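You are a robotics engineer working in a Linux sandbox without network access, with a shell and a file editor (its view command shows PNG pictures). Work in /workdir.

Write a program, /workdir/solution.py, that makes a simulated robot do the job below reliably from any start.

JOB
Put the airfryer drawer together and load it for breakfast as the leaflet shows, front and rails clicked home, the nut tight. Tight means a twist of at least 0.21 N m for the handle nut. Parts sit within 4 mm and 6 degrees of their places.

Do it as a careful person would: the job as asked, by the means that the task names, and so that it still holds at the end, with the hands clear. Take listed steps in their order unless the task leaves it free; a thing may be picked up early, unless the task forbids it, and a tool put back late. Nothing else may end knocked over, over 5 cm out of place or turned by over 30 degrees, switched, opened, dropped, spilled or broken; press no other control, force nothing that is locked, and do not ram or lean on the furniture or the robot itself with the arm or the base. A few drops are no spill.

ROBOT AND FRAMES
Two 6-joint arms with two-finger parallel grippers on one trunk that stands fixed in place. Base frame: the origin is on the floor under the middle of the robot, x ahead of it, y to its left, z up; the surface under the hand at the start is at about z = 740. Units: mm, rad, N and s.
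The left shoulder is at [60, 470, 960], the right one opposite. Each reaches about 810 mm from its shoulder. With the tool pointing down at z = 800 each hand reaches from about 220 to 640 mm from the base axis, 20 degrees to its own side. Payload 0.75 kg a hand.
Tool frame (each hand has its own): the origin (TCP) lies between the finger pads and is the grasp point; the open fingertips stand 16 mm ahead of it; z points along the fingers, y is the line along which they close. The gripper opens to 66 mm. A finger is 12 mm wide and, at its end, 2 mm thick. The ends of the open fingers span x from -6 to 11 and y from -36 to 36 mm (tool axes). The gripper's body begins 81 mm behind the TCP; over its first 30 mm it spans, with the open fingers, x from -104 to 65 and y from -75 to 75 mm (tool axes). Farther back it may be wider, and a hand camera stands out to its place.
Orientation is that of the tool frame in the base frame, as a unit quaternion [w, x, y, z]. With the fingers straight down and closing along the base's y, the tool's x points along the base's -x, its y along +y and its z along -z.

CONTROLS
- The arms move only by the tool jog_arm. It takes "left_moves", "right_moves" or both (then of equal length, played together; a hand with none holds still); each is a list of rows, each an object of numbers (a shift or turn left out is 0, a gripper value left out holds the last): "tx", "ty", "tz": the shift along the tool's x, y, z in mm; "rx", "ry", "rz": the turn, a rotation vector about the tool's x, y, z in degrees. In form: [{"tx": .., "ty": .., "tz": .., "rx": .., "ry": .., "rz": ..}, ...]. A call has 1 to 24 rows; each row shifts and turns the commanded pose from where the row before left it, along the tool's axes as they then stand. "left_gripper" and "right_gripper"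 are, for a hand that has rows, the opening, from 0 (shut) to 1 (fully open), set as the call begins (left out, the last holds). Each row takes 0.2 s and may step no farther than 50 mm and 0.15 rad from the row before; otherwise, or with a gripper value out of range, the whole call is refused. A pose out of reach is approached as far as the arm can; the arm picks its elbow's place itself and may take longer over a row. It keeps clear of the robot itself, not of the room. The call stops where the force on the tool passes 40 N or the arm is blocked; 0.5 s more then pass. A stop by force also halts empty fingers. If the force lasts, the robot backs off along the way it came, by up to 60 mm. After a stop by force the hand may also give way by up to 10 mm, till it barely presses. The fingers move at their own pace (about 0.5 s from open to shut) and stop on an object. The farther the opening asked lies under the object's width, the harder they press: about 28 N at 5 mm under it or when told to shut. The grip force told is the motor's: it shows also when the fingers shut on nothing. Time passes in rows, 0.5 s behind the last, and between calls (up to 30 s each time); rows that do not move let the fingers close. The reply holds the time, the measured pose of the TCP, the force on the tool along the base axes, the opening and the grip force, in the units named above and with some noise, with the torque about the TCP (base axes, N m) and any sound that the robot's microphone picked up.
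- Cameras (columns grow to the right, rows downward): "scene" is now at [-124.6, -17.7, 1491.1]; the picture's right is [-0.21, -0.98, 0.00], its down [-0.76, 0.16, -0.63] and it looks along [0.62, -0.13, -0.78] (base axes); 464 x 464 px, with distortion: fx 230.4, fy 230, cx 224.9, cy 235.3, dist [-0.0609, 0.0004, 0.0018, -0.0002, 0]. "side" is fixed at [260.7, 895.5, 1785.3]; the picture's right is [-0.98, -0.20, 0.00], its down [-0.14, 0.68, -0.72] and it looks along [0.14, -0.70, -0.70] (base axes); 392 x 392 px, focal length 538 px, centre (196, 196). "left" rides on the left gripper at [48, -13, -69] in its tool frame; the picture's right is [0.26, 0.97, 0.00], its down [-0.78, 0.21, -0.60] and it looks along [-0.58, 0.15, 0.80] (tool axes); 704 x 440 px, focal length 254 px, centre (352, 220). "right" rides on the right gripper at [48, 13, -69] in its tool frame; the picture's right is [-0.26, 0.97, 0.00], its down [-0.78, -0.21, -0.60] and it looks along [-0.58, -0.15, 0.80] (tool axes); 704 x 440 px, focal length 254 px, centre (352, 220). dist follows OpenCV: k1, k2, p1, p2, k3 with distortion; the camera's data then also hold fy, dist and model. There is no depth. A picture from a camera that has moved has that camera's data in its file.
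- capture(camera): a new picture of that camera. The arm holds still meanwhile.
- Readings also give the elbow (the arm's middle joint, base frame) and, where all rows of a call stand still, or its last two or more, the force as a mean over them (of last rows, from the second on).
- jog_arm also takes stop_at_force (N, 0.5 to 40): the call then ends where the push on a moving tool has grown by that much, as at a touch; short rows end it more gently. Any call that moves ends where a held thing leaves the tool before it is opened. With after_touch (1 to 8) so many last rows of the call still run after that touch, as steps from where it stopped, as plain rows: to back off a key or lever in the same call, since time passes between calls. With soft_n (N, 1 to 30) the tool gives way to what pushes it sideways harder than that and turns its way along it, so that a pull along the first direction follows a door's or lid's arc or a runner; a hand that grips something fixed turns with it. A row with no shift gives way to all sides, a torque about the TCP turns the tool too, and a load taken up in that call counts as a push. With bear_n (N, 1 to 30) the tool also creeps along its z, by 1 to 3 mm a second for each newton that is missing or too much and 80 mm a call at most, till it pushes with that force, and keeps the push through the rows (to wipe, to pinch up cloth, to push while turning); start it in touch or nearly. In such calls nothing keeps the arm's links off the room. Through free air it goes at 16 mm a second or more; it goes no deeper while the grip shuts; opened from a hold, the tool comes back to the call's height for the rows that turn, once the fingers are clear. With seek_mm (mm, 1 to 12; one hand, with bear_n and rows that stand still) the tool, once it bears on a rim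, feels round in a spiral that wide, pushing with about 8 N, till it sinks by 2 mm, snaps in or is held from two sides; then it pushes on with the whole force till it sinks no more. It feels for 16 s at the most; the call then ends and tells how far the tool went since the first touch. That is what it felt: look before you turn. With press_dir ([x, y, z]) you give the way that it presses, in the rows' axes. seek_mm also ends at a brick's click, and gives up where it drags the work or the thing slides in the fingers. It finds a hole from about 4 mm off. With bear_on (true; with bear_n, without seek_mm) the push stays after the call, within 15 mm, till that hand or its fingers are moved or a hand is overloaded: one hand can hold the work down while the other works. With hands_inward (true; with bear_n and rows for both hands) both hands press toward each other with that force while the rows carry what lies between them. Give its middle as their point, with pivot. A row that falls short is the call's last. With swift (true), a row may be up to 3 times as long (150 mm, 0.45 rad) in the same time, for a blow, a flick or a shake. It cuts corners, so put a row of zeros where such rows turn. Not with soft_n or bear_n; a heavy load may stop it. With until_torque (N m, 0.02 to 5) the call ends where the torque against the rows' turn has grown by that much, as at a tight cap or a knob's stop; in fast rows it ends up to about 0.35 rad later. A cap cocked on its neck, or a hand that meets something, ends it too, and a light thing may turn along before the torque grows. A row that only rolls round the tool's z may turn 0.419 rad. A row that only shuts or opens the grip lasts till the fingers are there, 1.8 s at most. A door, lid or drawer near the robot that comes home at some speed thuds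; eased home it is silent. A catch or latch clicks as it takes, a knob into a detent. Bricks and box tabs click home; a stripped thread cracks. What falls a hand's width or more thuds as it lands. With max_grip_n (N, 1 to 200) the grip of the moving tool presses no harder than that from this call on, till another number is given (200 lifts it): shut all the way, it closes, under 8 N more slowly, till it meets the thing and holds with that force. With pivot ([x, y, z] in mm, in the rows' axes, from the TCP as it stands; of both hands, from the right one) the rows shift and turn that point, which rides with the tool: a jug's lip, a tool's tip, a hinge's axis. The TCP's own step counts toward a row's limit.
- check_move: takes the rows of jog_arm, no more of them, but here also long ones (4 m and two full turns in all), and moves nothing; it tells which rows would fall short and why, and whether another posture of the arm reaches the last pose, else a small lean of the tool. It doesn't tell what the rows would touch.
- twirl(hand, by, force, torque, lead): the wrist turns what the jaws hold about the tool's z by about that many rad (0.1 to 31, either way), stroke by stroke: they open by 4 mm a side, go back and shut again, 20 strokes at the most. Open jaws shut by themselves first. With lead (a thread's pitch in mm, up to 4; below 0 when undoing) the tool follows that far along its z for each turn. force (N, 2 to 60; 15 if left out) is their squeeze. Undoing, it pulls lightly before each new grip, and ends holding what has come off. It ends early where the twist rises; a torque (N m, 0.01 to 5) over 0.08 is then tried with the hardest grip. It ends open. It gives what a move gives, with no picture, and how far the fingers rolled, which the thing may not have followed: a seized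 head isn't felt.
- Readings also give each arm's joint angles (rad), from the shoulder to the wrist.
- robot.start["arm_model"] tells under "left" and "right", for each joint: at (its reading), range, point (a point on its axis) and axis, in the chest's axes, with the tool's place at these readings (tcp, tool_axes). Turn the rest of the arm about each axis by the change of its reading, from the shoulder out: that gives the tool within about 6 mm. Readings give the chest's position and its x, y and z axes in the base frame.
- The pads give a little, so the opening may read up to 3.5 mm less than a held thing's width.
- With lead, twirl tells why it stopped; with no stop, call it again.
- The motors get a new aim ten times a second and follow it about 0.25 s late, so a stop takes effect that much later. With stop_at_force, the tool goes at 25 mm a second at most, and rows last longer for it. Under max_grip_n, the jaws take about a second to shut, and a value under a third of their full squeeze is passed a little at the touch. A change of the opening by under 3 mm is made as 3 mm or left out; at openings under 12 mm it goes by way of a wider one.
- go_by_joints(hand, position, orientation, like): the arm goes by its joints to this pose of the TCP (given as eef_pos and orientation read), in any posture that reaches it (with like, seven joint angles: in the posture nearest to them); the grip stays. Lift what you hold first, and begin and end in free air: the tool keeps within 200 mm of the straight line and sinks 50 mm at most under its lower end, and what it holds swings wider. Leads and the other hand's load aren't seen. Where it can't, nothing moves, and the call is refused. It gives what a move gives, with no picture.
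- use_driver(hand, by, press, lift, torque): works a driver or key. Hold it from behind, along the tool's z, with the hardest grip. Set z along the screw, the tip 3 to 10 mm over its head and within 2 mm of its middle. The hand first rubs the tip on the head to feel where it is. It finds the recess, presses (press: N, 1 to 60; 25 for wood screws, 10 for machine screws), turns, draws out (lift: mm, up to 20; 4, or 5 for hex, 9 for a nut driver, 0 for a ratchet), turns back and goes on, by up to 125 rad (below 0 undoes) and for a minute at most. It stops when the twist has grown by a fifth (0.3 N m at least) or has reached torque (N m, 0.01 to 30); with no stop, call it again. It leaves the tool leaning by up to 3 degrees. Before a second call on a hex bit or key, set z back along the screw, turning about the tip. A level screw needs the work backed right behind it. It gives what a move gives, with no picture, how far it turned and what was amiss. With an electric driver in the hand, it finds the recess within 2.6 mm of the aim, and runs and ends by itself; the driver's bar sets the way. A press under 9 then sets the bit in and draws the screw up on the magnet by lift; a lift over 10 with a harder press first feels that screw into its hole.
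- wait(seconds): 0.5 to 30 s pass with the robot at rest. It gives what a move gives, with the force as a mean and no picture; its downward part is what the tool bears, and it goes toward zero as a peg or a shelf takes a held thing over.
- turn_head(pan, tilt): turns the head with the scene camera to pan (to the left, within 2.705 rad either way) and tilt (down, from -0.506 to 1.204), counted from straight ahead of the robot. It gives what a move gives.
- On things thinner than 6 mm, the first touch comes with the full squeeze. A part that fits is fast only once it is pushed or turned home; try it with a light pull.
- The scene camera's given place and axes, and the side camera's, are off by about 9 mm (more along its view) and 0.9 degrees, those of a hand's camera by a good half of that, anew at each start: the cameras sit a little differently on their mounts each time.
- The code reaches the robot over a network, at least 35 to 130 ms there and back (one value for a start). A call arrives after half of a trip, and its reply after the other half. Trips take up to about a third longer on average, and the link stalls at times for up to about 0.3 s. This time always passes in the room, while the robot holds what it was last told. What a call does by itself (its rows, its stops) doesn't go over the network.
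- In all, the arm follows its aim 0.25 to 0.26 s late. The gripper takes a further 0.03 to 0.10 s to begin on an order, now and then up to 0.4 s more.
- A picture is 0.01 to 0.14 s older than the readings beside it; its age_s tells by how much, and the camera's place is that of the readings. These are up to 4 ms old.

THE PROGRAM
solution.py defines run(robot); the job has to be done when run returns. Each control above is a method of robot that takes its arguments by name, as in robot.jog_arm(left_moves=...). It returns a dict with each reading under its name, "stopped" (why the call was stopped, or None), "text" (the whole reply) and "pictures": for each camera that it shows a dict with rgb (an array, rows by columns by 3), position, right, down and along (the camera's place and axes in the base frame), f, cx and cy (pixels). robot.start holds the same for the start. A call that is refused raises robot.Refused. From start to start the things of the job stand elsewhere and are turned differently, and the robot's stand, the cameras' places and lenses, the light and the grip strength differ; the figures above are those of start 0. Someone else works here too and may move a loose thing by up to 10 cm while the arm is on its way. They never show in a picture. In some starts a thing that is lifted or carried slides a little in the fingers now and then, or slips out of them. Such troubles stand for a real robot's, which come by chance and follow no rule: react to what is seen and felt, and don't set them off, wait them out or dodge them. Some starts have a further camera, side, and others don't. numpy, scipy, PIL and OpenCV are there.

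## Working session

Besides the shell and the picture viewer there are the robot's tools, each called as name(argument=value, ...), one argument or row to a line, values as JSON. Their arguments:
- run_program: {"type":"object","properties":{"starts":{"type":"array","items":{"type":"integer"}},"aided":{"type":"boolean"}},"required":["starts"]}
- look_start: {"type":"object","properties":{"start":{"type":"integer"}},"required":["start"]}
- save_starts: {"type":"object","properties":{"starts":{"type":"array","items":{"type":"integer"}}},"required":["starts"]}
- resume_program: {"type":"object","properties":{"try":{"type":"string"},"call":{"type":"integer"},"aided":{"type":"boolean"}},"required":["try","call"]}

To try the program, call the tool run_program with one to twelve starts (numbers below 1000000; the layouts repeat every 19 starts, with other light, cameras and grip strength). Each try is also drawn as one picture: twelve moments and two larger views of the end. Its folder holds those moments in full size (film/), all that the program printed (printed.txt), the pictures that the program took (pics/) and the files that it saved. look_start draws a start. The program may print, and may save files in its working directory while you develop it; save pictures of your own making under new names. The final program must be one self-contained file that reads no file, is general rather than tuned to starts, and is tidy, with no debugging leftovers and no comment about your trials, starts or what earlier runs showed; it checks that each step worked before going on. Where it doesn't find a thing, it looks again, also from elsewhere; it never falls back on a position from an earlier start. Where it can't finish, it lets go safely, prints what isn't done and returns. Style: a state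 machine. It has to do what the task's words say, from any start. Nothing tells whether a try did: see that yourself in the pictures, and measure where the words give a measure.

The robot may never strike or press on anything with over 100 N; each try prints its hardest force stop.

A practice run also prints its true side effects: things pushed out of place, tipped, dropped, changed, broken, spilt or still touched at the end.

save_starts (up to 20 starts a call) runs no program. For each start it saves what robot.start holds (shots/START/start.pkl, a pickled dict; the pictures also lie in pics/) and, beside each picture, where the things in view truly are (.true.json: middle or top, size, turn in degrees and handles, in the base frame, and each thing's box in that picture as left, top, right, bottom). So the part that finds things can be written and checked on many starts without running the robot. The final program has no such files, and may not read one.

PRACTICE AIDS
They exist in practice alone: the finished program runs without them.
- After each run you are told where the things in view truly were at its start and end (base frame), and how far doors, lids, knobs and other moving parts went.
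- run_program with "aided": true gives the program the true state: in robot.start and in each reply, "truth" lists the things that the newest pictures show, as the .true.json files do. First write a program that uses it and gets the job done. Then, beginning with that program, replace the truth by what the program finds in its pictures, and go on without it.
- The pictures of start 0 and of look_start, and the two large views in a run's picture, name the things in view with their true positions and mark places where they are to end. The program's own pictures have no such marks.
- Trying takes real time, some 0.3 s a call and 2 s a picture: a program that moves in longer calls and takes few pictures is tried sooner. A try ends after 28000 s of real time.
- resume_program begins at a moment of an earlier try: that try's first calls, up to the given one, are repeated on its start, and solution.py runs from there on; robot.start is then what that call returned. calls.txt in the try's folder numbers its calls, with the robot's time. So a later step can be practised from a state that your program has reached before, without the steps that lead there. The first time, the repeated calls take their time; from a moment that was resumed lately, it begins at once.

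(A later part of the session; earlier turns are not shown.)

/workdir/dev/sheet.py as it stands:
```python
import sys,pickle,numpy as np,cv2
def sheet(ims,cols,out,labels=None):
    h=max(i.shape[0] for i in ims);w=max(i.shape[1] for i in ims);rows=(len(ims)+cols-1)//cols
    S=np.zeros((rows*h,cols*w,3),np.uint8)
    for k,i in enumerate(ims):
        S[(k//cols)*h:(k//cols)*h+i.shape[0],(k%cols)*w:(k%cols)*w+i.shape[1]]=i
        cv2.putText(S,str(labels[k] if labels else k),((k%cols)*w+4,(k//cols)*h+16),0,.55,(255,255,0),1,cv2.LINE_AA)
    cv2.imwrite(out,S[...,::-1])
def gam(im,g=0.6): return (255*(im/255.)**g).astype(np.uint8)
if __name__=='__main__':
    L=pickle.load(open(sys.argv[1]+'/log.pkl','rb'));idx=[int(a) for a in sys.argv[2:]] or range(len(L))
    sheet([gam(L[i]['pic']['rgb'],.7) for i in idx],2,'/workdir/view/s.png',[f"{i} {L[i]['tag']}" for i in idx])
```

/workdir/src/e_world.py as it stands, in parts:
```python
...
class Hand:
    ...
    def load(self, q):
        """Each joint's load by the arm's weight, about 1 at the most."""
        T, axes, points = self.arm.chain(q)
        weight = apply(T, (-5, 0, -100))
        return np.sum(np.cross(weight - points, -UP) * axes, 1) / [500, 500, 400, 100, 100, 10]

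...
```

```bash
cd /workdir; cat src/f_sight.py src/g_world.py
```

```text
# ---------------------------------------------------------------- pictures and the edges in them

BINS = 16

# Colours by their brightness and the logarithms of red over green and green over blue, all beside the board's white.
COLOURS = {'dark': lambda light, red, yellow: (light < .62) & (np.hypot(red, yellow) < .3),
           'slate': lambda light, red, yellow: (light < .9) & (np.abs(red) < .2) & (yellow < .12),
           'grey': lambda light, red, yellow: np.hypot(red, yellow) < .2,
           'red': lambda light, red, yellow: (red > .7) & (yellow < .3),
           'pink': lambda light, red, yellow: (red > .3) & (red < .9) & (yellow > -.05) & (yellow < .35),
           'orange': lambda light, red, yellow: (red > .45) & (yellow > .5),
           'teal': lambda light, red, yellow: red < -.45}


class Picture:
    def __init__(self, data, camera):
        self.camera, self.rgb = camera, np.asarray(data['rgb'])
        self.smooth = cv2.GaussianBlur(self.rgb.astype(np.float32), (0, 0), .6)
        self.size = np.array(self.rgb.shape[1::-1])
        self.focal = np.array([data['f'], data.get('fy', data['f'])])
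        self.middle = np.array([data['cx'], data['cy']]) - .5
        self.bend = data.get('dist')
        grey = self.smooth.mean(2)
        self.grain = max(1.2, 4 * float(np.median(np.abs(grey[1:] - grey[:-1]))))
        self.blind, self._gaps, self._masks = None, None, {}

    def project(self, X):
        """Pixels of points in the camera's frame."""
        xy = X[..., :2] / np.maximum(X[..., 2:], 1.)
        if self.bend is not None:
            k1, k2, p1, p2 = self.bend[:4]
            x, y = np.clip(xy[..., 0], -1.6, 1.6), np.clip(xy[..., 1], -1.6, 1.6)
            r2 = x * x + y * y
            k = 1 + r2 * (k1 + r2 * k2)
            xy = np.stack([x * k + 2 * p1 * x * y + p2 * (r2 + 2 * x * x), y * k + 2 * p2 * x * y + p1 * (r2 + 2 * y * y)], -1)
        return xy * self.focal + self.middle

    def within(self, uv, border=3):
        return np.all((uv > border) & (uv < self.size - 1 - border), -1)

    def colour_at(self, uv):
        uv = np.clip(np.round(uv).astype(int), 0, self.size - 1)
        return self.smooth[uv[..., 1], uv[..., 0]]

    def free(self, uv):
        """Whether pixels lie in the picture and outside its blind spots."""
        if self.blind is None:
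            return self.within(uv)
        pixel = np.clip(uv + .5, 0, self.size - 1).astype(int)
        return self.within(uv) & ~self.blind[pixel[..., 1], pixel[..., 0]]

    def shows(self, colour, uv, slack=0):
        """Whether there is a colour at pixels, or within slack of them."""
        if (colour, slack) not in self._masks:
            rgb = (self.smooth + 2) / self.camera.white
            mask = COLOURS[colour](rgb.mean(2), np.log(rgb[..., 0] / rgb[..., 1]), np.log(rgb[..., 1] / rgb[..., 2]))
            if colour == 'grey':
                mask &= self.gaps.min(0) < 9
            self._masks[colour, slack] = cv2.dilate(mask.astype(np.uint8), np.ones((2 * slack + 1,) * 2)) > 0
        pixel = np.clip(uv + .5, 0, self.size - 1).astype(int)
        return self._masks[colour, slack][pixel[..., 1], pixel[..., 0]]

    def edges_across(self, uv, normal, tone, reach):
        """For each pixel, the places along its normal where an edge crosses, and how clear each is."""
        s = np.arange(-reach - 1, reach + 1.01, .5)
        profile = 0
        for aside in (-1.5, 0, 1.5):
            p = ((uv + aside * normal[:, ::-1] * [-1, 1])[:, None] + s[:, None] * normal[:, None]).astype(np.float32)
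            profile = profile + cv2.remap(self.smooth, p, None, cv2.INTER_LINEAR, borderMode=cv2.BORDER_REPLICATE) / 3
        step = profile[:, 2:] - profile[:, :-2]
        light = step.mean(2)
        hue = np.linalg.norm(step - light[..., None], axis=2)
        g = np.hypot(np.where(light * tone[:, None] > 0, .3 * light, light), .8 * hue)
        before, here, after = g[:, :-2], g[:, 1:-1], g[:, 2:]
        place = s[2:-2] + .5 * np.clip(.5 * (before - after) / np.minimum(before - 2 * here + after, -1e-6), -.5, .5)
        contrast = here / (self.grain + .04 * profile[:, 2:-2].mean(2))
        return place, ((here > before) & (here >= after)) * contrast ** 2 / (1 + contrast ** 2)

    @property
    def gaps(self):
        """Each pixel's distance to the next edge: by the way to its light side, then by its direction alone."""
        if self._gaps is None:
            dx, dy = (cv2.Sobel(self.smooth, cv2.CV_32F, *way, scale=.125) for way in ((1, 0), (0, 1)))
            best = np.argmax(dx * dx + dy * dy, 2)[..., None]
            scale = 100 / (self.grain + .04 * self.smooth.mean(2))
            dx, dy = (np.take_along_axis(d, best, 2)[..., 0] * scale for d in (dx, dy))
            edge = cv2.Canny(*(np.clip(d, -3e4, 3e4).astype(np.int16) for d in (dx, dy)), 90, 140, L2gradient=True) > 0
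            turn = np.arctan2(dy, dx) * BINS / (2 * np.pi)
            gaps = [cv2.distanceTransform((~(edge & (np.abs(wrap(turn - b, BINS)) < .9))).astype(np.uint8), cv2.DIST_L2, 3)
                    for b in range(BINS)]
            self._gaps = np.minimum(gaps + [np.minimum(gaps[b], gaps[b - BINS // 2]) for b in range(BINS)], 60)
        return self._gaps

    def match(self, edges, poses, blur):
        """How well edges lie on the picture's own, for each of many poses of their frame in the camera's."""
        scores = []
        for T in np.array_split(poses.astype(np.float32), len(poses) // 2000 + 1):
            turn = T[:, :3, :3].transpose(0, 2, 1)
            X = edges.point.astype(np.float32) @ turn + T[:, None, :3, 3]
            across = np.cross(X, edges.along.astype(np.float32) @ turn)
            across *= np.sign(np.sum(across * (edges.out.astype(np.float32) @ turn), -1, keepdims=True))
            way = np.round(np.arctan2(across[..., 1], across[..., 0]) * BINS / (2 * np.pi)).astype(int)
            layer = np.where(edges.tone == 0, BINS + way % BINS, (way + (edges.tone > 0) * (BINS // 2)) % BINS)
            uv = self.project(X)
            pixel = np.clip(uv + .5, 0, self.size - 1).astype(int)
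            near = np.exp(-.5 * np.square(self.gaps[layer, pixel[..., 1], pixel[..., 0]] / blur))
            scores.append(np.where(self.free(uv), near, .35) @ edges.weight / edges.weight.sum())
        return np.concatenate(scores)


class Edges:
    """Samples of edges in some frame: each one's point, direction, way out of the part, tone and weight."""

    def __init__(self, point, along, out, tone, weight):
        self.point, self.along, self.out, self.tone, self.weight = point, along, out, tone, weight

    def __len__(self):
        return len(self.point)

    def pick(self, chosen):
        return Edges(self.point[chosen], self.along[chosen], self.out[chosen], self.tone[chosen], self.weight[chosen])

    def thinned(self, most):
        """At most so many samples of equal weight."""
        total = np.cumsum(self.weight)
        if len(self) <= most:
            return self
        few = self.pick(np.searchsorted(total, (np.arange(most) + .5) / most * total[-1]))
        few.weight = np.full(most, total[-1] / most)
        return few

    def moved(self, T):
        return Edges(apply(T, self.point), self.along @ T[:3, :3].T, self.out @ T[:3, :3].T, self.tone, self.weight)

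    @staticmethod
    def joined(many):
        return Edges(*(np.concatenate([getattr(e, key) for e in many]) for key in ('point', 'along', 'out', 'tone', 'weight')))


def edges_of(shape, eye, focal):
    """The edges that a shape shows to an eye in its frame, weighted by their length in pixels."""
    view = eye - shape.point
    first, second = np.sum(unit(view) * shape.n1, 1), np.sum(unit(view) * shape.n2, 1)
    mark = shape.sharp < 0
    crease = (first > 0) & (second > 0) & (shape.sharp > 0)
    pixels = focal * shape.length * np.linalg.norm(np.cross(unit(view), shape.along), axis=1) / np.linalg.norm(view, axis=1)
    edges = Edges(shape.point, shape.along, shape.n1 * ~mark[:, None] + shape.n2, np.where(crease, 0, shape.tone),
                  np.where(crease, shape.sharp, 1) * shape.weight * np.minimum(pixels, 8) / 8)
    edges = edges.pick(np.where(mark, first > .15, crease | (first * second < 0)))
    return edges.pick(~shape.hides(eye, edges.point))


def finger_edges(width, eye):
    """The edges of both fingers in the tool's frame, but for the inner ones of a finger that turns its face away."""
    rows = []
    for k in (1, -1):
        for n, (a, b, out) in enumerate(FINGER_EDGES):
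            if n == 2 or k * eye[1] < width / 2 - 8:
                for t in np.linspace(.04, .96, 5 if n == 0 else 14):
                    rows.append(np.r_[(a + (b - a) * t + [0, width / 2, 0]) * [1, k, 1], unit(b - a) * [1, k, 1], out])
    rows = np.array(rows)
    return Edges(rows[:, :3], rows[:, 3:6], rows[:, 6:], np.full(len(rows), -1), np.ones(len(rows)))


class Trace:
    """The edges of one frame in one picture, as the filter now has them, and the picture's edges beside them."""

    def __init__(self, picture, frame, edges, reach=0):
        C, room = picture.camera.T, edges.moved(frame.T)
        X = apply(inv(C), room.point)
        uv = picture.project(X)
        along = unit(picture.project(X + .1 * room.along @ C[:3, :3]) - uv)
        normal = along[:, ::-1] * [-1, 1]
        normal *= np.sign(np.sum(normal * (picture.project(X + .1 * room.out @ C[:3, :3]) - uv), 1) + 1e-12)[:, None]
        slope = picture.focal[0] / X[:, 2:] * np.c_[normal, -np.sum(normal * X[:, :2], 1) / X[:, 2]] @ C[:3, :3].T
        self.J, self.weight, self.uv = np.c_[slope, np.cross(room.point - CENTRE, slope)], edges.weight, uv
        self.G = frame.motion() - picture.camera.motion()
        if reach:
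            self.place, self.clear = picture.edges_across(uv, normal, edges.tone, reach)

    def doubt(self, P):
        """By how many pixels the edges may be off."""
        return np.sqrt(np.average(np.sum(self.J @ (self.G @ P @ self.G.T) * self.J, 1), weights=self.weight))

    def pull(self, shift, blur):
        """Where the picture's edges draw each sample from the given shift, and how surely."""
        off = self.place - shift[:, None]
        near = self.clear * np.exp(-.5 * np.square(off / blur))
        total = near.sum(1)
        return shift + (near * off).sum(1) / (total + 1e-9), total / (total + .15)


def fit(known, picture, edges, start=None, doubt=None):
    """Updates the filter so that the edges of some frames lie on the picture's; tells what share of each does."""
    prior, frames = known.x.copy(), list(edges)
    if start is not None:
        known.x = start.copy()
    blurs = np.array([np.clip(doubt or Trace(picture, f, edges[f]).doubt(known.P), 1.2, 7) for f in frames])
    while True:
        traces = [Trace(picture, f, edges[f], int(2.5 * b + 1.5)) for f, b in zip(frames, blurs)]
        G = np.vstack([t.G for t in traces])
        cross = known.P @ G.T
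        S, linear, shift = G @ cross, G @ (known.x - prior), np.zeros(len(G))
        for _ in range(4):
            H, b, support = np.zeros((len(G), len(G))), np.zeros(len(G)), {}
            for k, (frame, trace, blur) in enumerate(zip(frames, traces, blurs)):
                own = slice(6 * k, 6 * k + 6)
                target, sure = trace.pull(trace.J @ shift[own], blur)
                support[frame] = float(np.average(sure, weights=trace.weight))
                weight = sure * trace.weight / blur ** 2 / (1 + trace.weight.sum() / 150)
                H[own, own], b[own] = trace.J.T @ (trace.J * weight[:, None]), trace.J.T @ (weight * target)
            gain = np.linalg.inv(np.eye(len(G)) + H @ S)
            change = cross @ (gain @ (b + H @ linear))
            shift = G @ change - linear
        known.x = prior + change
        if blurs.max() <= .8:
            P = known.P - cross @ gain @ H @ cross.T
            known.P = (P + P.T) / 2
            return support
        blurs = np.maximum(blurs * .72, .8)
# ---------------------------------------------------------------- the world: hands, parts, and looking at them

AIM_PIXEL = np.array([0., -.42, 1.])


class World:
    def __init__(self, robot):
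        self.rig, self.known, self.rng = Rig(robot), Filter(), np.random.default_rng(0)
        self.hands = {side: Hand(self.known, arm) for side, arm in self.rig.arms.items()}
        self.scene_camera = None
        self.board, self.pan, self.front, self.handle, self.nut, self.plate = (Thing(self.known, *what) for what in (
            ('board', 'grey'), ('pan', 'dark'), ('front', 'dark'), ('handle', 'slate'), ('nut', 'red'), ('plate', 'dark')))
        self.moulds = [Thing(self.known, 'mould', colour) for colour in ('teal', 'teal', 'orange', 'orange')]
        self.rails = [Thing(self.known, 'rail', 'grey') for _ in range(2)]
        self.spits = [Thing(self.known, 'spit', 'pink') for _ in range(4)]
        self.parts = [self.pan, self.front, self.handle, self.nut, self.plate] + self.moulds + self.rails + self.spits

    @property
    def things(self):
        return [thing for thing in [self.board] + self.parts if thing.found]

    def other(self, hand):
        return self.hands['left' if hand.arm.side == 'right' else 'right']

    # room

    def obstacles(self, but=(), hand=None):
        """Shapes and poses of all that is known, but for some things, what sits on them, and a hand with its load."""
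        def left_out(frame):
            return frame is not None and (frame in but or frame is hand or left_out(frame.parent))
        bodies = [(thing.shape, thing.T) for thing in self.things if not left_out(thing)]
        return bodies + [body for each in self.hands.values() if each is not hand for body in each.bodies()]

    def room(self, bodies, obstacles, need=30.):
        """How far bodies keep from obstacles, the table and what stands behind the board; not told exactly below need."""
        least = 30.
        for shape, T in bodies:
            corners = apply(T, shape.all)
            least = min(least, corners[:, 2].min() - TABLE_TOP)
            if self.board.found:
                behind = apply(inv(self.board.T), corners)
                least = min(least, np.min(BOARD_HALF[1] + 95 + .3 * behind[:, 2] - behind[:, 1]))
            for other, B in obstacles:
                if least < need < 30:
                    return least
                least = gap(shape, T, other, B, least) if least > 0 else least
        return least

    # pictures

    def take(self, hand=None):
        """A picture from a hand's camera, or from the head's."""
        name = hand.arm.side if hand else 'scene'
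        data = self.rig.call('capture', camera=name)['pictures'][name]
        C = pose(data['position'], square_up(np.c_[data['right'], data['down'], data['along']]))
        if hand:
            hand.arm.see(C @ inv(hand.mount))
        elif self.scene_camera is None:
            self.scene_camera = Camera(self.known, C, spread(9., .8))
        for each in self.hands.values():
            each.catch_up()
        return Picture(data, hand.camera if hand else self.scene_camera)

    def in_view(self, picture, thing):
        """The edges of a thing that a picture should show."""
        C, T = picture.camera.T, thing.T
        edges = edges_of(thing.shape, apply(inv(T), C[:3, 3]), picture.focal[0])
        X = apply(inv(C) @ T, edges.point)
        edges = edges.pick((X[:, 2] > 25) & picture.within(picture.project(X)))
        blinds = [(other.shape, other.T, -.25) for other in self.things if other is not thing]
        for hand in self.hands.values():
            blinds += [(shape, B, 1.) for shape, B in hand.bodies()[:2 if picture.camera is hand.camera else 3]]
        for shape, B, margin in blinds:
            if len(edges):
                edges = edges.pick(~shape.hides(apply(inv(B), C[:3, 3]), apply(inv(B) @ T, edges.point), margin))
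        return edges.thinned(260) if len(edges) else edges

    def views(self, hand, target, distance, heights=(90, 75, 60), bearings=range(0, 360, 30)):
        """Poses of the tool from which its camera has target clear of the fingers, with their joint angles."""
        aim = unit(hand.camera.local[:3, :3] @ AIM_PIXEL)
        side = unit(np.cross(aim, UP))
        for height in heights:
            for bearing in bearings if height < 90 else (0,):
                out = rz(bearing * DEG) @ ry(-height * DEG)[:, 0]
                level = rz(bearing * DEG)[:, 1]
                R0 = np.c_[-out, level, np.cross(-out, level)] @ np.c_[aim, side, np.cross(aim, side)].T
                for roll in range(0, 360, 20):
                    R = rot(out * roll * DEG) @ R0
                    T = pose(target + out * distance - R @ hand.camera.local[:3, 3], R)
                    q = hand.joints_for(T)
                    if hand.arm.reaches(T, q, 8):
                        yield T, q, height
```

```bash
cd /workdir; cat src/h_find.py dev/lib.py dev/det0.py dev/t_collect.py dev/build.py
```

```text
# ---------------------------------------------------------------- following and finding things in pictures

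def nudged(poses, d):
    """Many poses, each with its own nudge."""
    out = np.array(np.broadcast_to(poses, (len(d), 4, 4)))
    out[:, :3, :3] = Rotation.from_rotvec(d[:, 3:]).as_matrix() @ out[:, :3, :3]
    out[:, :3, 3] += d[:, :3]
    return out


def distinct(points, scores, apart, most):
    """The indices of the best few that lie apart from each other; points has a row of numbers for each."""
    order, chosen = np.argsort(-scores), []
    while len(order) and len(chosen) < most:
        chosen.append(order[0])
        order = order[np.linalg.norm(points[order] - points[order[0]], axis=1) > apart]
    return np.array(chosen, int)


def best_fit(known, picture, edges, starts, doubt):
    """Fits from each of several starts, and keeps the fit with the most support."""
    before, results = (known.x, known.P), []
    for start in starts:
        known.x, known.P = before[0].copy(), before[1].copy()
        support = fit(known, picture, edges, start, doubt)
        results.append((sum(support[f] * edges[f].weight.sum() for f in edges), known.x, known.P, support))
    _, known.x, known.P, support = max(results, key=lambda result: result[0])
    return support


def acquire(world, picture, edges):
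    """Fits edges that may be far off, all by the same motion: many such motions are tried first."""
    known, C = world.known, picture.camera.T
    G = next(iter(edges)).motion() - picture.camera.motion()
    S = G @ known.P @ G.T + np.diag(spread(.01, .001) ** 2)
    root = np.linalg.cholesky(S)
    room = Edges.joined([e.moved(pose(-CENTRE) @ frame.T) for frame, e in edges.items()]).thinned(90)
    draws = world.rng.normal(size=(4000, 6)) * 1.2
    for blur, step in ((9, .45), (6, .3), (4, .2), (3, .12), (2, 0)):
        scores = picture.match(room, inv(C) @ nudged(pose(CENTRE), draws @ root.T), blur) - .004 * np.sum(draws ** 2, 1)
        best = draws[distinct(draws, scores, .8, 25 if step else 3)]
        draws = np.vstack([best, np.repeat(best, 60, 0) + world.rng.normal(size=(60 * len(best), 6)) * step])
    return best_fit(known, picture, edges, [known.x + known.P @ G.T @ np.linalg.solve(S, root @ d) for d in best], 2.5)


def track(world, picture):
    """Fits all that a picture should show. Tells the support for each such thing; those that lack it don't count."""
    known = world.known
    for _ in range(2):
        edges = {thing: world.in_view(picture, thing) for thing in world.things}
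        edges = {thing: e for thing, e in edges.items() if e.weight.sum() > 6}
        loose = {thing: e for thing, e in edges.items() if not thing.carried}
        if not loose or min(Trace(picture, thing, e).doubt(known.P) for thing, e in loose.items()) < 4.5:
            break
        P = known.P.copy()
        acquire(world, picture, loose)
        known.P = P
        edges = {thing: world.in_view(picture, thing) for thing in edges}
        edges = {thing: e for thing, e in edges.items() if e.weight.sum() > 6}
        return settle_on(known, picture, edges, 2.)
    return settle_on(known, picture, edges, None)


def settle_on(known, picture, edges, doubt):
    before, seen = (known.x.copy(), known.P.copy()), {}
    while edges:
        support = fit(known, picture, edges, doubt=doubt)
        seen.update({thing: Sighting(share, edges[thing].weight.sum()) for thing, share in support.items()})
        if min(support.values()) > .4:
            break
        known.x, known.P = before[0].copy(), before[1].copy()
        edges = {thing: e for thing, e in edges.items() if support[thing] > .4}
    return seen


class Sighting:
    """What share of a thing's edges a picture bore out, and how much edge there was to see."""

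    def __init__(self, share, amount):
        self.share, self.amount, self.evidence = share, amount, (share - .45) * amount


def on_top(world, kind, rest, x, y, yaw):
    """The poses of a part that lies at these places: on the board, on the table, or across the board's edge."""
    n, B = len(x), world.board.T
    poses = nudged(rest, np.c_[np.zeros((n, 5)), yaw])
    poses[:, :3, 3] = Rotation.from_rotvec(np.outer(yaw, UP)).apply(rest[:3, 3]) + np.c_[x, y, np.full(n, BOARD_TOP)]
    local = apply(inv(B), np.c_[x, y, np.full(n, BOARD_TOP)])[:, :2]
    axis = np.argmax(np.abs(local) - BOARD_HALF, 1)
    beyond = np.max(np.abs(local) - BOARD_HALF, 1)
    out = B[:3, axis].T * np.sign(local[np.arange(n), axis])[:, None]
    corners = apply(rest, kind.shape.all)
    foot = Rotation.from_rotvec(np.outer(-yaw, UP)).apply(out) @ corners[corners[:, 2] < 3].T
    step = BOARD_TOP - TABLE_TOP
    across = (beyond > 0) & (beyond + foot.min(1) < 0)
    tilt = np.where(across, np.arcsin(step / np.maximum(beyond + foot.max(1), 2 * step)), 0)
    hinge = np.c_[x, y, np.full(n, BOARD_TOP)] - out * beyond[:, None]
    turn = Rotation.from_rotvec(np.cross(UP, out) * tilt[:, None])
    poses[:, :3, :3], poses[:, :3, 3] = turn.as_matrix() @ poses[:, :3, :3], hinge + turn.apply(poses[:, :3, 3] - hinge)
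    poses[:, 2, 3] -= step * ((beyond > 0) & ~across)
    return poses


def resting_doubt(world, thing, T):
    """How unsure a part's pose is that was just seen or put there; near the board's edge it may be tilted."""
    corners = apply(inv(world.board.T) @ T, thing.shape.all)
    beyond = np.max(np.abs(corners[:, :2]) - BOARD_HALF, 1)
    if beyond.min() < 8 and beyond.max() > -3:
        return spread((4, 4, 2), (*[min(8, 300 / thing.shape.radius)] * 2, 4))
    return spread((4, 4, .3), (.5, .5, 4))


def rate(picture, kind, poses, blur):
    """How well a part matches a picture in each of many poses."""
    seen_as = inv(picture.camera.T) @ poses
    eyes = -np.einsum('nji,nj->ni', seen_as[:, :3, :3], seen_as[:, :3, 3]) - kind.middle
    keys = np.round(np.c_[unit(eyes) * 3.5, 2 * np.log(np.linalg.norm(eyes, axis=1))]).astype(int)
    keys, group = np.unique(keys, axis=0, return_inverse=True)
    scores = np.zeros(len(poses))
    for k, key in enumerate(map(tuple, keys)):
        if key not in kind.shape.views:
            eye = kind.middle + unit(np.add(key[:3], .01)) * np.exp(key[3] / 2)
            kind.shape.views[key] = edges_of(kind.shape, eye, 100.).thinned(56)
        members = np.flatnonzero(group.ravel() == k)
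        scores[members] = picture.match(kind.shape.views[key], seen_as[members], blur)
    return scores


def coloured(picture, thing, poses):
    """Whether most spots of a part are in plain view, and have its colour, in each of many poses."""
    seen_as = inv(picture.camera.T) @ poses
    X = thing.kind.spots @ seen_as[:, :3, :3].transpose(0, 2, 1) + seen_as[:, None, :3, 3]
    uv = picture.project(X)
    free = picture.free(uv) & (X[..., 2] > 30)
    right = picture.shows(thing.colour, uv) & free
    return (free.mean(1) > .55) & (right.sum(1) >= .7 * free.sum(1))


def candidates(world, picture, thing, centre, radius, lay):
    """The few poses within radius of centre in which a part matches a picture best."""
    kind, found = thing.kind, []
    scale = np.linalg.norm(picture.camera.T[:3, 3] - centre) / picture.focal[0]
    step = np.clip(kind.shape.radius / 8, 5, 12) * np.clip(scale, .7, 1.3)
    grid = np.mgrid[-radius:radius + 1:step, -radius:radius + 1:step].reshape(2, -1).T
    grid = grid[np.linalg.norm(grid, axis=1) <= radius] + centre[:2]
    for rest, period in kind.rests:
        turn = 1.2 * step / kind.shape.radius
        inside = np.c_[grid, np.full(len(grid), BOARD_TOP + apply(rest, kind.spots.mean(0))[2])]
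        X = apply(inv(picture.camera.T), inside)
        near = grid[picture.free(picture.project(X)) & (X[:, 2] > 30) & picture.shows(thing.colour, picture.project(X), 3)]
        yaws = np.arange(0, max(period, 1e-3), turn)
        draws = np.c_[np.repeat(near, len(yaws), 0), np.tile(yaws, len(near))]
        for shrink, most in ((.5, 30), (.3, 12), (.15, 6), (0, 3)):
            if not len(draws):
                break
            poses = lay(world, kind, rest, *draws.T)
            right = coloured(picture, thing, poses)
            draws, poses = draws[right], poses[right]
            if not len(draws):
                break
            scores = rate(picture, kind, poses, max(1.3, 1.3 * shrink * step / scale))
            cycle = draws[:, 2] * 2 * np.pi / max(period, 1e-3) * (period > 0)
            best = distinct(np.c_[draws[:, :2], 30 * np.cos(cycle), 30 * np.sin(cycle)], scores, 1.5 * step, most)
            if not shrink:
                found += [(scores[k], poses[k]) for k in best]
            noise = world.rng.normal(size=(40 * len(best), 3)) * shrink * [step, step, turn * (period > 0)]
            draws = np.vstack([draws[best], np.repeat(draws[best], 40, 0) + noise])
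    found.sort(key=lambda each: -each[0])
    return [T for score, T in found[:4] if score > max(.36, found[0][0] - .2)]


def try_poses(world, picture, thing, poses, doubt=resting_doubt, parent=None):
    """Fits a part from each of some poses, and keeps the best fit, if that is a good one."""
    known, others = world.known, world.obstacles(but=(thing, world.board))
    before, results = (known.x.copy(), known.P.copy(), thing.nominal, thing.parent, thing.found), []
    for T in poses:
        thing.put(T if parent is None else inv(parent.T) @ T, doubt(world, thing, T), parent)
        edges = world.in_view(picture, thing)
        whole = edges_of(thing.shape, apply(inv(T), picture.camera.T[:3, 3]), picture.focal[0]).weight.sum()
        if edges.weight.sum() > max(5, .35 * whole):
            sighting = Sighting(fit(known, picture, {thing: edges}, doubt=2.5)[thing], edges.weight.sum())
            if sighting.share > .58 and (parent or all(gap(thing.shape, thing.T, *other, 0) > -5 for other in others)):
                results.append((sighting, (known.x.copy(), known.P.copy(), thing.nominal, parent, True)))
        known.x, known.P = before[0].copy(), before[1].copy()
    sighting, state = max(results, key=lambda result: result[0].evidence, default=(None, before))
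    known.x, known.P, thing.nominal, thing.parent, thing.found = state
    return sighting


def find(world, picture, thing, centre, radius, lay=on_top):
    """Searches a picture for a part that lies within radius of centre."""
    picture.blind = blind_spots(world, picture, thing)
    poses = candidates(world, picture, thing, centre, radius, lay)
    picture.blind = None
    return try_poses(world, picture, thing, poses)


def blind_spots(world, picture, but):
    """The pixels that are taken by the hands and by known parts."""
    C, mask = picture.camera.T, np.zeros(picture.size[::-1], np.uint8)
    bodies = [(thing.shape, thing.T) for thing in world.things if thing not in (but, world.board)]
    for hand in world.hands.values():
        bodies += hand.bodies()[:2 if picture.camera is hand.camera else 3]
    for shape, T in bodies:
        for corners in shape.corners:
            X = apply(inv(C) @ T, corners)
            if X[:, 2].max() > 20:
                X[:, 2] = np.maximum(X[:, 2], 3)
                cv2.fillConvexPoly(mask, cv2.convexHull(np.clip(picture.project(X), -9e3, 9e3).astype(np.int32)), 1)
    return mask > 0


def take_white(world, picture):
    """Tells a picture the colour of the board in it."""
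    grid = np.mgrid[-440:441:20, -155:156:20, 0:1].reshape(3, -1).T
    X = apply(inv(picture.camera.T) @ world.board.T, grid)
    picture.blind = blind_spots(world, picture, None)
    uv = picture.project(X)
    colours = picture.colour_at(uv[picture.free(uv) & (X[:, 2] > 30)])
    picture.blind = None
    if len(colours) > 15:
        picture.camera.white = np.median(colours[colours.min(1) >= np.median(colours.min(1))], 0)


def find_board(world, picture):
    """The board lies across the robot's view, with its rack on the right."""
    known, board = world.known, world.board
    x, y, yaw = (a.ravel() for a in np.mgrid[340:640:10, -340:300:14, -112:-67:2.5])
    poses = nudged(pose((0, 0, BOARD_TOP)), np.c_[x, y, np.zeros((len(x), 3)), yaw * DEG])
    edges = edges_of(board.shape, np.array([0, -600., 700.]), 100.).thinned(80)
    scores = picture.match(edges, inv(picture.camera.T) @ poses, 3.)
    before, results = (known.x.copy(), known.P.copy()), []
    for k in distinct(np.c_[x, y, 7 * yaw], scores, 30, 6):
        board.put(poses[k], spread((30, 30, .1), (.03, .03, 3)))
        share = fit(known, picture, {board: world.in_view(picture, board)}, doubt=4.)[board]
        results.append((share, known.x, known.P, poses[k]))
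        known.x, known.P = before[0].copy(), before[1].copy()
    share, known.x, known.P, board.nominal = max(results, key=lambda result: result[0])
    return share
import glob,sys,pickle,time,json
sys.path.insert(0,'/workdir/dev')
for _f in sorted(glob.glob('/workdir/src/*.py')): exec(compile(open(_f).read(),_f,'exec'),globals())
from sheet import sheet,gam
np.set_printoptions(precision=2,suppress=True,linewidth=170)
def overlay(w,pic,z=1,ctr=None,size=None,g=.7,fingers=False,things=None):
    im=gam(pic.rgb,g);size=size or tuple(int(v*z) for v in pic.size);ctr=pic.size/2-.5 if ctr is None else ctr;o=np.array(size)/2-.5-z*np.array(ctr)
    im=cv2.warpAffine(im,np.array([[z,0,o[0]],[0,z,o[1]]],float),size,flags=cv2.INTER_CUBIC);C=inv(pic.camera.T)
    for t in things or w.things:
        e=w.in_view(pic,t)
        if not len(e): continue
        for p in pic.project(apply(C@t.T,e.point)): cv2.circle(im,tuple(((p*z+o)*16).astype(int)),12,(0,255,0),-1,cv2.LINE_AA,4)
    if fingers:
        for h in w.hands.values():
            if h.camera is pic.camera:
                for s,T in h.bodies()[:2]:
                    X=apply(C@T,s.skin)
                    for p in pic.project(X[X[:,2]>5]): cv2.circle(im,tuple((np.clip(p*z+o,-99,3000)*16).astype(int)),12,(255,0,255),-1,cv2.LINE_AA,4)
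    return im
TN={'pan':'fryer pan','front':'drawer front','handle':'drawer handle','nut':'handle nut','plate':'crisper plate','teal mould':'teal egg mould','orange mould':'orange egg mould','rail':'notched rail','spit':'sausage spit','board':'white kitchen board'}
def versus(t,truth):
    c=apply(t.T,t.shape.centre);o=[x for x in truth if x['name']==TN[t.name]]
    if not o: return None,None
    x=min(o,key=lambda x:np.linalg.norm(c-x['centre']));return c-x['centre'],x
class Replay:
    Refused=ValueError
    def __init__(s,f): s.log=pickle.load(open(f,'rb'));s.start=s.log[0][1];s.k=0
    def until_capture(s,w):
        while True:
            s.k+=1
            if s.k>=len(s.log): return None
            c,r=s.log[s.k]
            if c=='capture': s.r=r;return list(r['pictures'])[0]
            for a in w.rig.arms.values(): a.read(r)
    def capture(s,camera): return s.r
from lib import *
ims=[];stat={}
for s in map(int,sys.argv[1:]):
    R=Replay(f'/workdir/runs/010_start{s}/log.pkl');w=World(R);n=0;truth=R.start['truth'];t0=time.time()
    while (name:=R.until_capture(w)) and n<11:
        h=w.hands.get(name);pic=w.take(h);t1=time.time()
        if n<4:
            e={h:finger_edges(h.arm.width,h.camera.local[:3,3])}
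            sup=acquire(w,pic,e) if n%2==0 else fit(w.known,pic,e)
            if n%2: print(name,'fingers %.2f'%sup[h],w.known.x[h.camera.block]*[1,1,1,57,57,57],end='; ')
        elif n==4:
            print('board %.2f'%find_board(w,pic),versus(w.board,truth)[0]);take_white(w,pic);ims.append(overlay(w,pic,1.5,size=(704,440)))
        else:
            seen=track(w,pic);take_white(w,pic);print(n,name,' '.join(f'{t.name}:{v.share:.2f}' for t,v in seen.items()),'|',end=' ')
            for t in w.parts:
                if not t.found:
                    c=pic.camera.T;v=find(w,pic,t,np.r_[c[:2,3],748],420)
                    if v: print(f'{t.name}:{v.share:.2f}/{v.amount:.0f}',end=' ')
            print('%.1fs'%(time.time()-t1));ims.append(overlay(w,pic,fingers=n==5))
        n+=1
    print(s,'%.0fs'%(time.time()-t0),*[f'{t.name} '+(str(np.round(versus(t,truth)[0]).astype(int)) if t.found else 'MISSING') for t in [w.board]+w.parts])
sheet(ims[:8],2,'/workdir/view/s.png')
import pickle
def run(robot):
    w=World(robot);log=[];call=w.rig.call
    def spy(control,**a):
        r=call(control,**a);log.append((control,{k:v for k,v in r.items() if k!='text'}));return r
    w.rig.call=spy;log.append(('start',robot.start))
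    for h in w.hands.values():
        a=h.arm;a.fall_in_step(a.solve(pose((450,-430*a.sign,1150),ry(-80*DEG)@DOWN)))
    for h in w.hands.values():
        a=h.arm;a.grip(30);w.take(h);a.grip(66);w.take(h)
    w.take()
    by=[t for t in robot.start['truth'] if 'board' in t['name']] if isinstance(robot.start['truth'],list) else None
    B=np.array(by[0]['centre']) if by else np.array([480,-80,755])
    for h in w.hands.values():
        a=h.arm
        for dx,dy in((0,340),(-70,170),(110,150)):
            tgt=np.array([B[0]+dx,B[1]-a.sign*dy+40,760])
            V=list(w.views(h,tgt,300,heights=(90,78,66,54)))
            T,q,_=min(V,key=lambda v:(90-v[2])/20+abs(v[1][3])*.5+abs(wrap(yaw_of(v[0]),np.pi)))
            a.fall_in_step(q);w.take(h)
        if a.side=='right':
            V=list(w.views(h,np.array([B[0]+330,B[1]-110,860]),330,heights=(25,),bearings=(180,200)))
            T,q,_=min(V,key=lambda v:abs(v[1][3])+abs(v[1][5]));a.fall_in_step(q);w.take(h)
        a.fall_in_step(a.solve(pose((450,-430*a.sign,1150),ry(-80*DEG)@DOWN)))
    pickle.dump(log,open('log.pkl','wb'))
"""python3 dev/build.py [test]  -> solution.py (with dev/t_<test>.py appended)"""
import sys,glob
def source(): return '\n\n'.join(open(f).read() for f in sorted(glob.glob('/workdir/src/*.py')))
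if __name__=='__main__':
    s=source()
    for a in sys.argv[1:]: s+='\n\n'+open(f'/workdir/dev/t_{a}.py').read()
    open('/workdir/solution.py','w').write(s);compile(s,'s','exec');print(s.count('\n'),'lines')
```

View /workdir/start0/pics/000_scene.png

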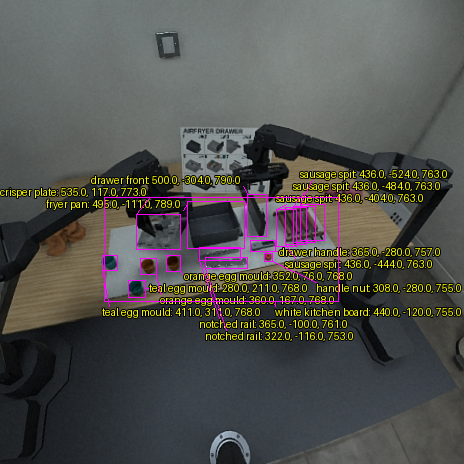

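View /workdir/start0/pics/000_left.png

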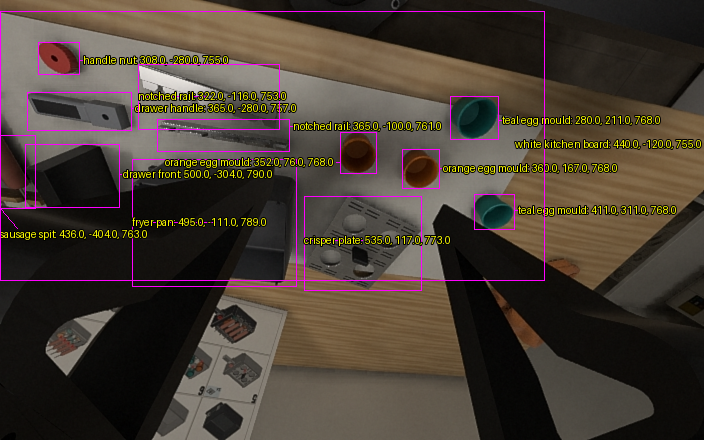

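```bash
cd /workdir/dev; cat sheet.py; cat > tmp.py <<'E'
from lib import *
ims=[]
for s in range(19):
    st=pickle.load(open(f'/workdir/shots/{s}/start.pkl','rb'))
    print(s,np.round(st['left_eef_pos']),np.round(st['right_eef_pos']),st['head pan, tilt'] if 'head pan, tilt' in st else [k for k in st if 'head' in k])
    ims.append(gam(st['pictures']['scene']['rgb'],.7)[120:380,60:400])
sheet(ims,5,'/workdir/view/s.png')
print(list(st.keys()))
E
python3 tmp.py; python3 -c "
import json;d=json.load(open('/workdir/shots/1/pics/000_scene.true.json'));print(json.dumps(d)[:1500])"
```

```text
import sys,pickle,numpy as np,cv2
def sheet(ims,cols,out,labels=None):
    h=max(i.shape[0] for i in ims);w=max(i.shape[1] for i in ims);rows=(len(ims)+cols-1)//cols
    S=np.zeros((rows*h,cols*w,3),np.uint8)
    for k,i in enumerate(ims):
        S[(k//cols)*h:(k//cols)*h+i.shape[0],(k%cols)*w:(k%cols)*w+i.shape[1]]=i
        cv2.putText(S,str(labels[k] if labels else k),((k%cols)*w+4,(k//cols)*h+16),0,.55,(255,255,0),1,cv2.LINE_AA)
    cv2.imwrite(out,S[...,::-1])
def gam(im,g=0.6): return (255*(im/255.)**g).astype(np.uint8)
if __name__=='__main__':
    L=pickle.load(open(sys.argv[1]+'/log.pkl','rb'));idx=[int(a) for a in sys.argv[2:]] or range(len(L))
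    sheet([gam(L[i]['pic']['rgb'],.7) for i in idx],2,'/workdir/view/s.png',[f"{i} {L[i]['tag']}" for i in idx])
0 [ 284.   53. 1041.] [ 353. -223. 1028.] [-0.211, 0.887]
1 [ 338.  103. 1021.] [ 307. -177. 1105.] [0.01, 0.955]
2 [ 347.   64. 1025.] [ 470. -370. 1012.] [-0.106, 0.883]
3 [ 338.  103. 1004.] [ 318. -154. 1062.] [-0.152, 0.92]
4 [ 348.   58. 1009.] [ 313. -163. 1070.] [-0.093, 0.911]
5 [ 320.  150. 1052.] [ 367. -198. 1000.] [0.017, 1.014]
6 [ 284.   56. 1055.] [ 367. -269. 1061.] [-0.14, 0.777]
7 [ 351.   38. 1016.] [ 382. -272. 1050.] [-0.155, 0.827]
8 [ 396.  211. 1010.] [ 278.  -80. 1059.] [0.037, 0.979]
9 [342.  84. 974.] [ 300. -187. 1104.] [-0.124, 0.744]
10 [336. 107. 974.] [ 301. -186. 1079.] [-0.061, 1.03]
11 [378. 176. 975.] [ 392. -141.  975.] [0.112, 0.764]
12 [337. 107. 997.] [ 307. -176. 1080.] [-0.033, 0.773]
13 [347.  60. 973.] [ 331. -255. 1105.] [-0.105, 0.717]
14 [ 286.   39. 1053.] [ 416. -331. 1046.] [-0.112, 0.777]
15 [337. 103. 975.] [ 377. -178.  997.] [-0.021, 0.799]
16 [ 389.  278. 1037.] [346. -62. 974.] [0.052, 0.885]
17 [ 348.   64. 1025.] [ 414. -264. 1005.] [-0.229, 0.873]
18 [ 374.  186. 1004.] [ 266. -114. 1069.] [0.089, 0.836]
['stopped', 'text', 'clock', 'left_eef_pos', 'left_orientation', 'left_wrist_force', 'left_wrist_torque', 'left_grip_width', 'left_grip_force', 'left_joint angles', 'left_elbow', 'right_eef_pos', 'right_orientation', 'right_wrist_force', 'right_wrist_torque', 'right_grip_width', 'right_grip_force', 'right_joint angles', 'right_elbow', 'chest position', 'chest axes', 'head pan, tilt', 'pictures', 'arm_model']
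{"time_s": 0.0, "things": [{"name": "fryer pan", "centre": [545.0, -61.0, 789.0], "size": [213.0, 160.0, 83.0], "yaw": -90.0, "tilt": 0, "foot_top_z": [748.0, 831.0], "box": [219, 172, 277, 219]}, {"name": "drawer handle", "centre": [415.0, -230.0, 757.0], "size": [100.0, 28.0, 18.0], "yaw": -90.0, "tilt": 0, "foot_top_z": [748.0, 766.0], "box": [282, 225, 311, 233]}, {"name": "crisper plate", "centre": [559.0, 236.0, 773.0], "size": [176.0, 146.0, 50.0], "yaw": 88.0, "tilt": 0, "foot_top_z": [748.0, 798.0], "box": [144, 182, 195, 213]}, {"name": "teal egg mould", "centre": [330.0, 223.0, 768.0], "size": [48.0, 47.0, 40.0], "yaw": 18.0, "tilt": 0, "foot_top_z": [748.0, 788.0], "box": [155, 236, 171, 253]}, {"name": "orange egg mould", "centre": [330.0, 355.0, 768.0], "size": [48.0, 47.0, 40.0], "yaw": 148.0, "tilt": 0, "foot_top_z": [748.0, 788.0], "box": [117, 235, 133, 253]}, {"name": "orange egg mould", "centre": [406.0, 274.0, 768.0], "size": [48.0, 47.0, 40.0], "yaw": -96.0, "tilt": 0, "foot_top_z": [748.0, 788.0], "box": [145, 219, 160, 234]}, {"name": "teal egg mould", "centre": [504.0, 490.0, 760.0], "size": [48.0, 47.0, 40.0], "yaw": 124.0, "tilt": 0, "foot_top_z": [740.0, 780.0], "box": [94, 200, 110, 214]}, {"name": "sausage spit", "centre": [486.0, -355.0, 763.0], "size": [22.0, 208.0, 22.0], "yaw": -90.0, "tilt": 11, "foot_top_z": [750.0, 776.0], "box": [322, 193, 336, 236]}, {"name": "sausage spit", "centre": [486.0, -395.0, 763.0], "size": [22.0, 208.0, 22.0], 
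```

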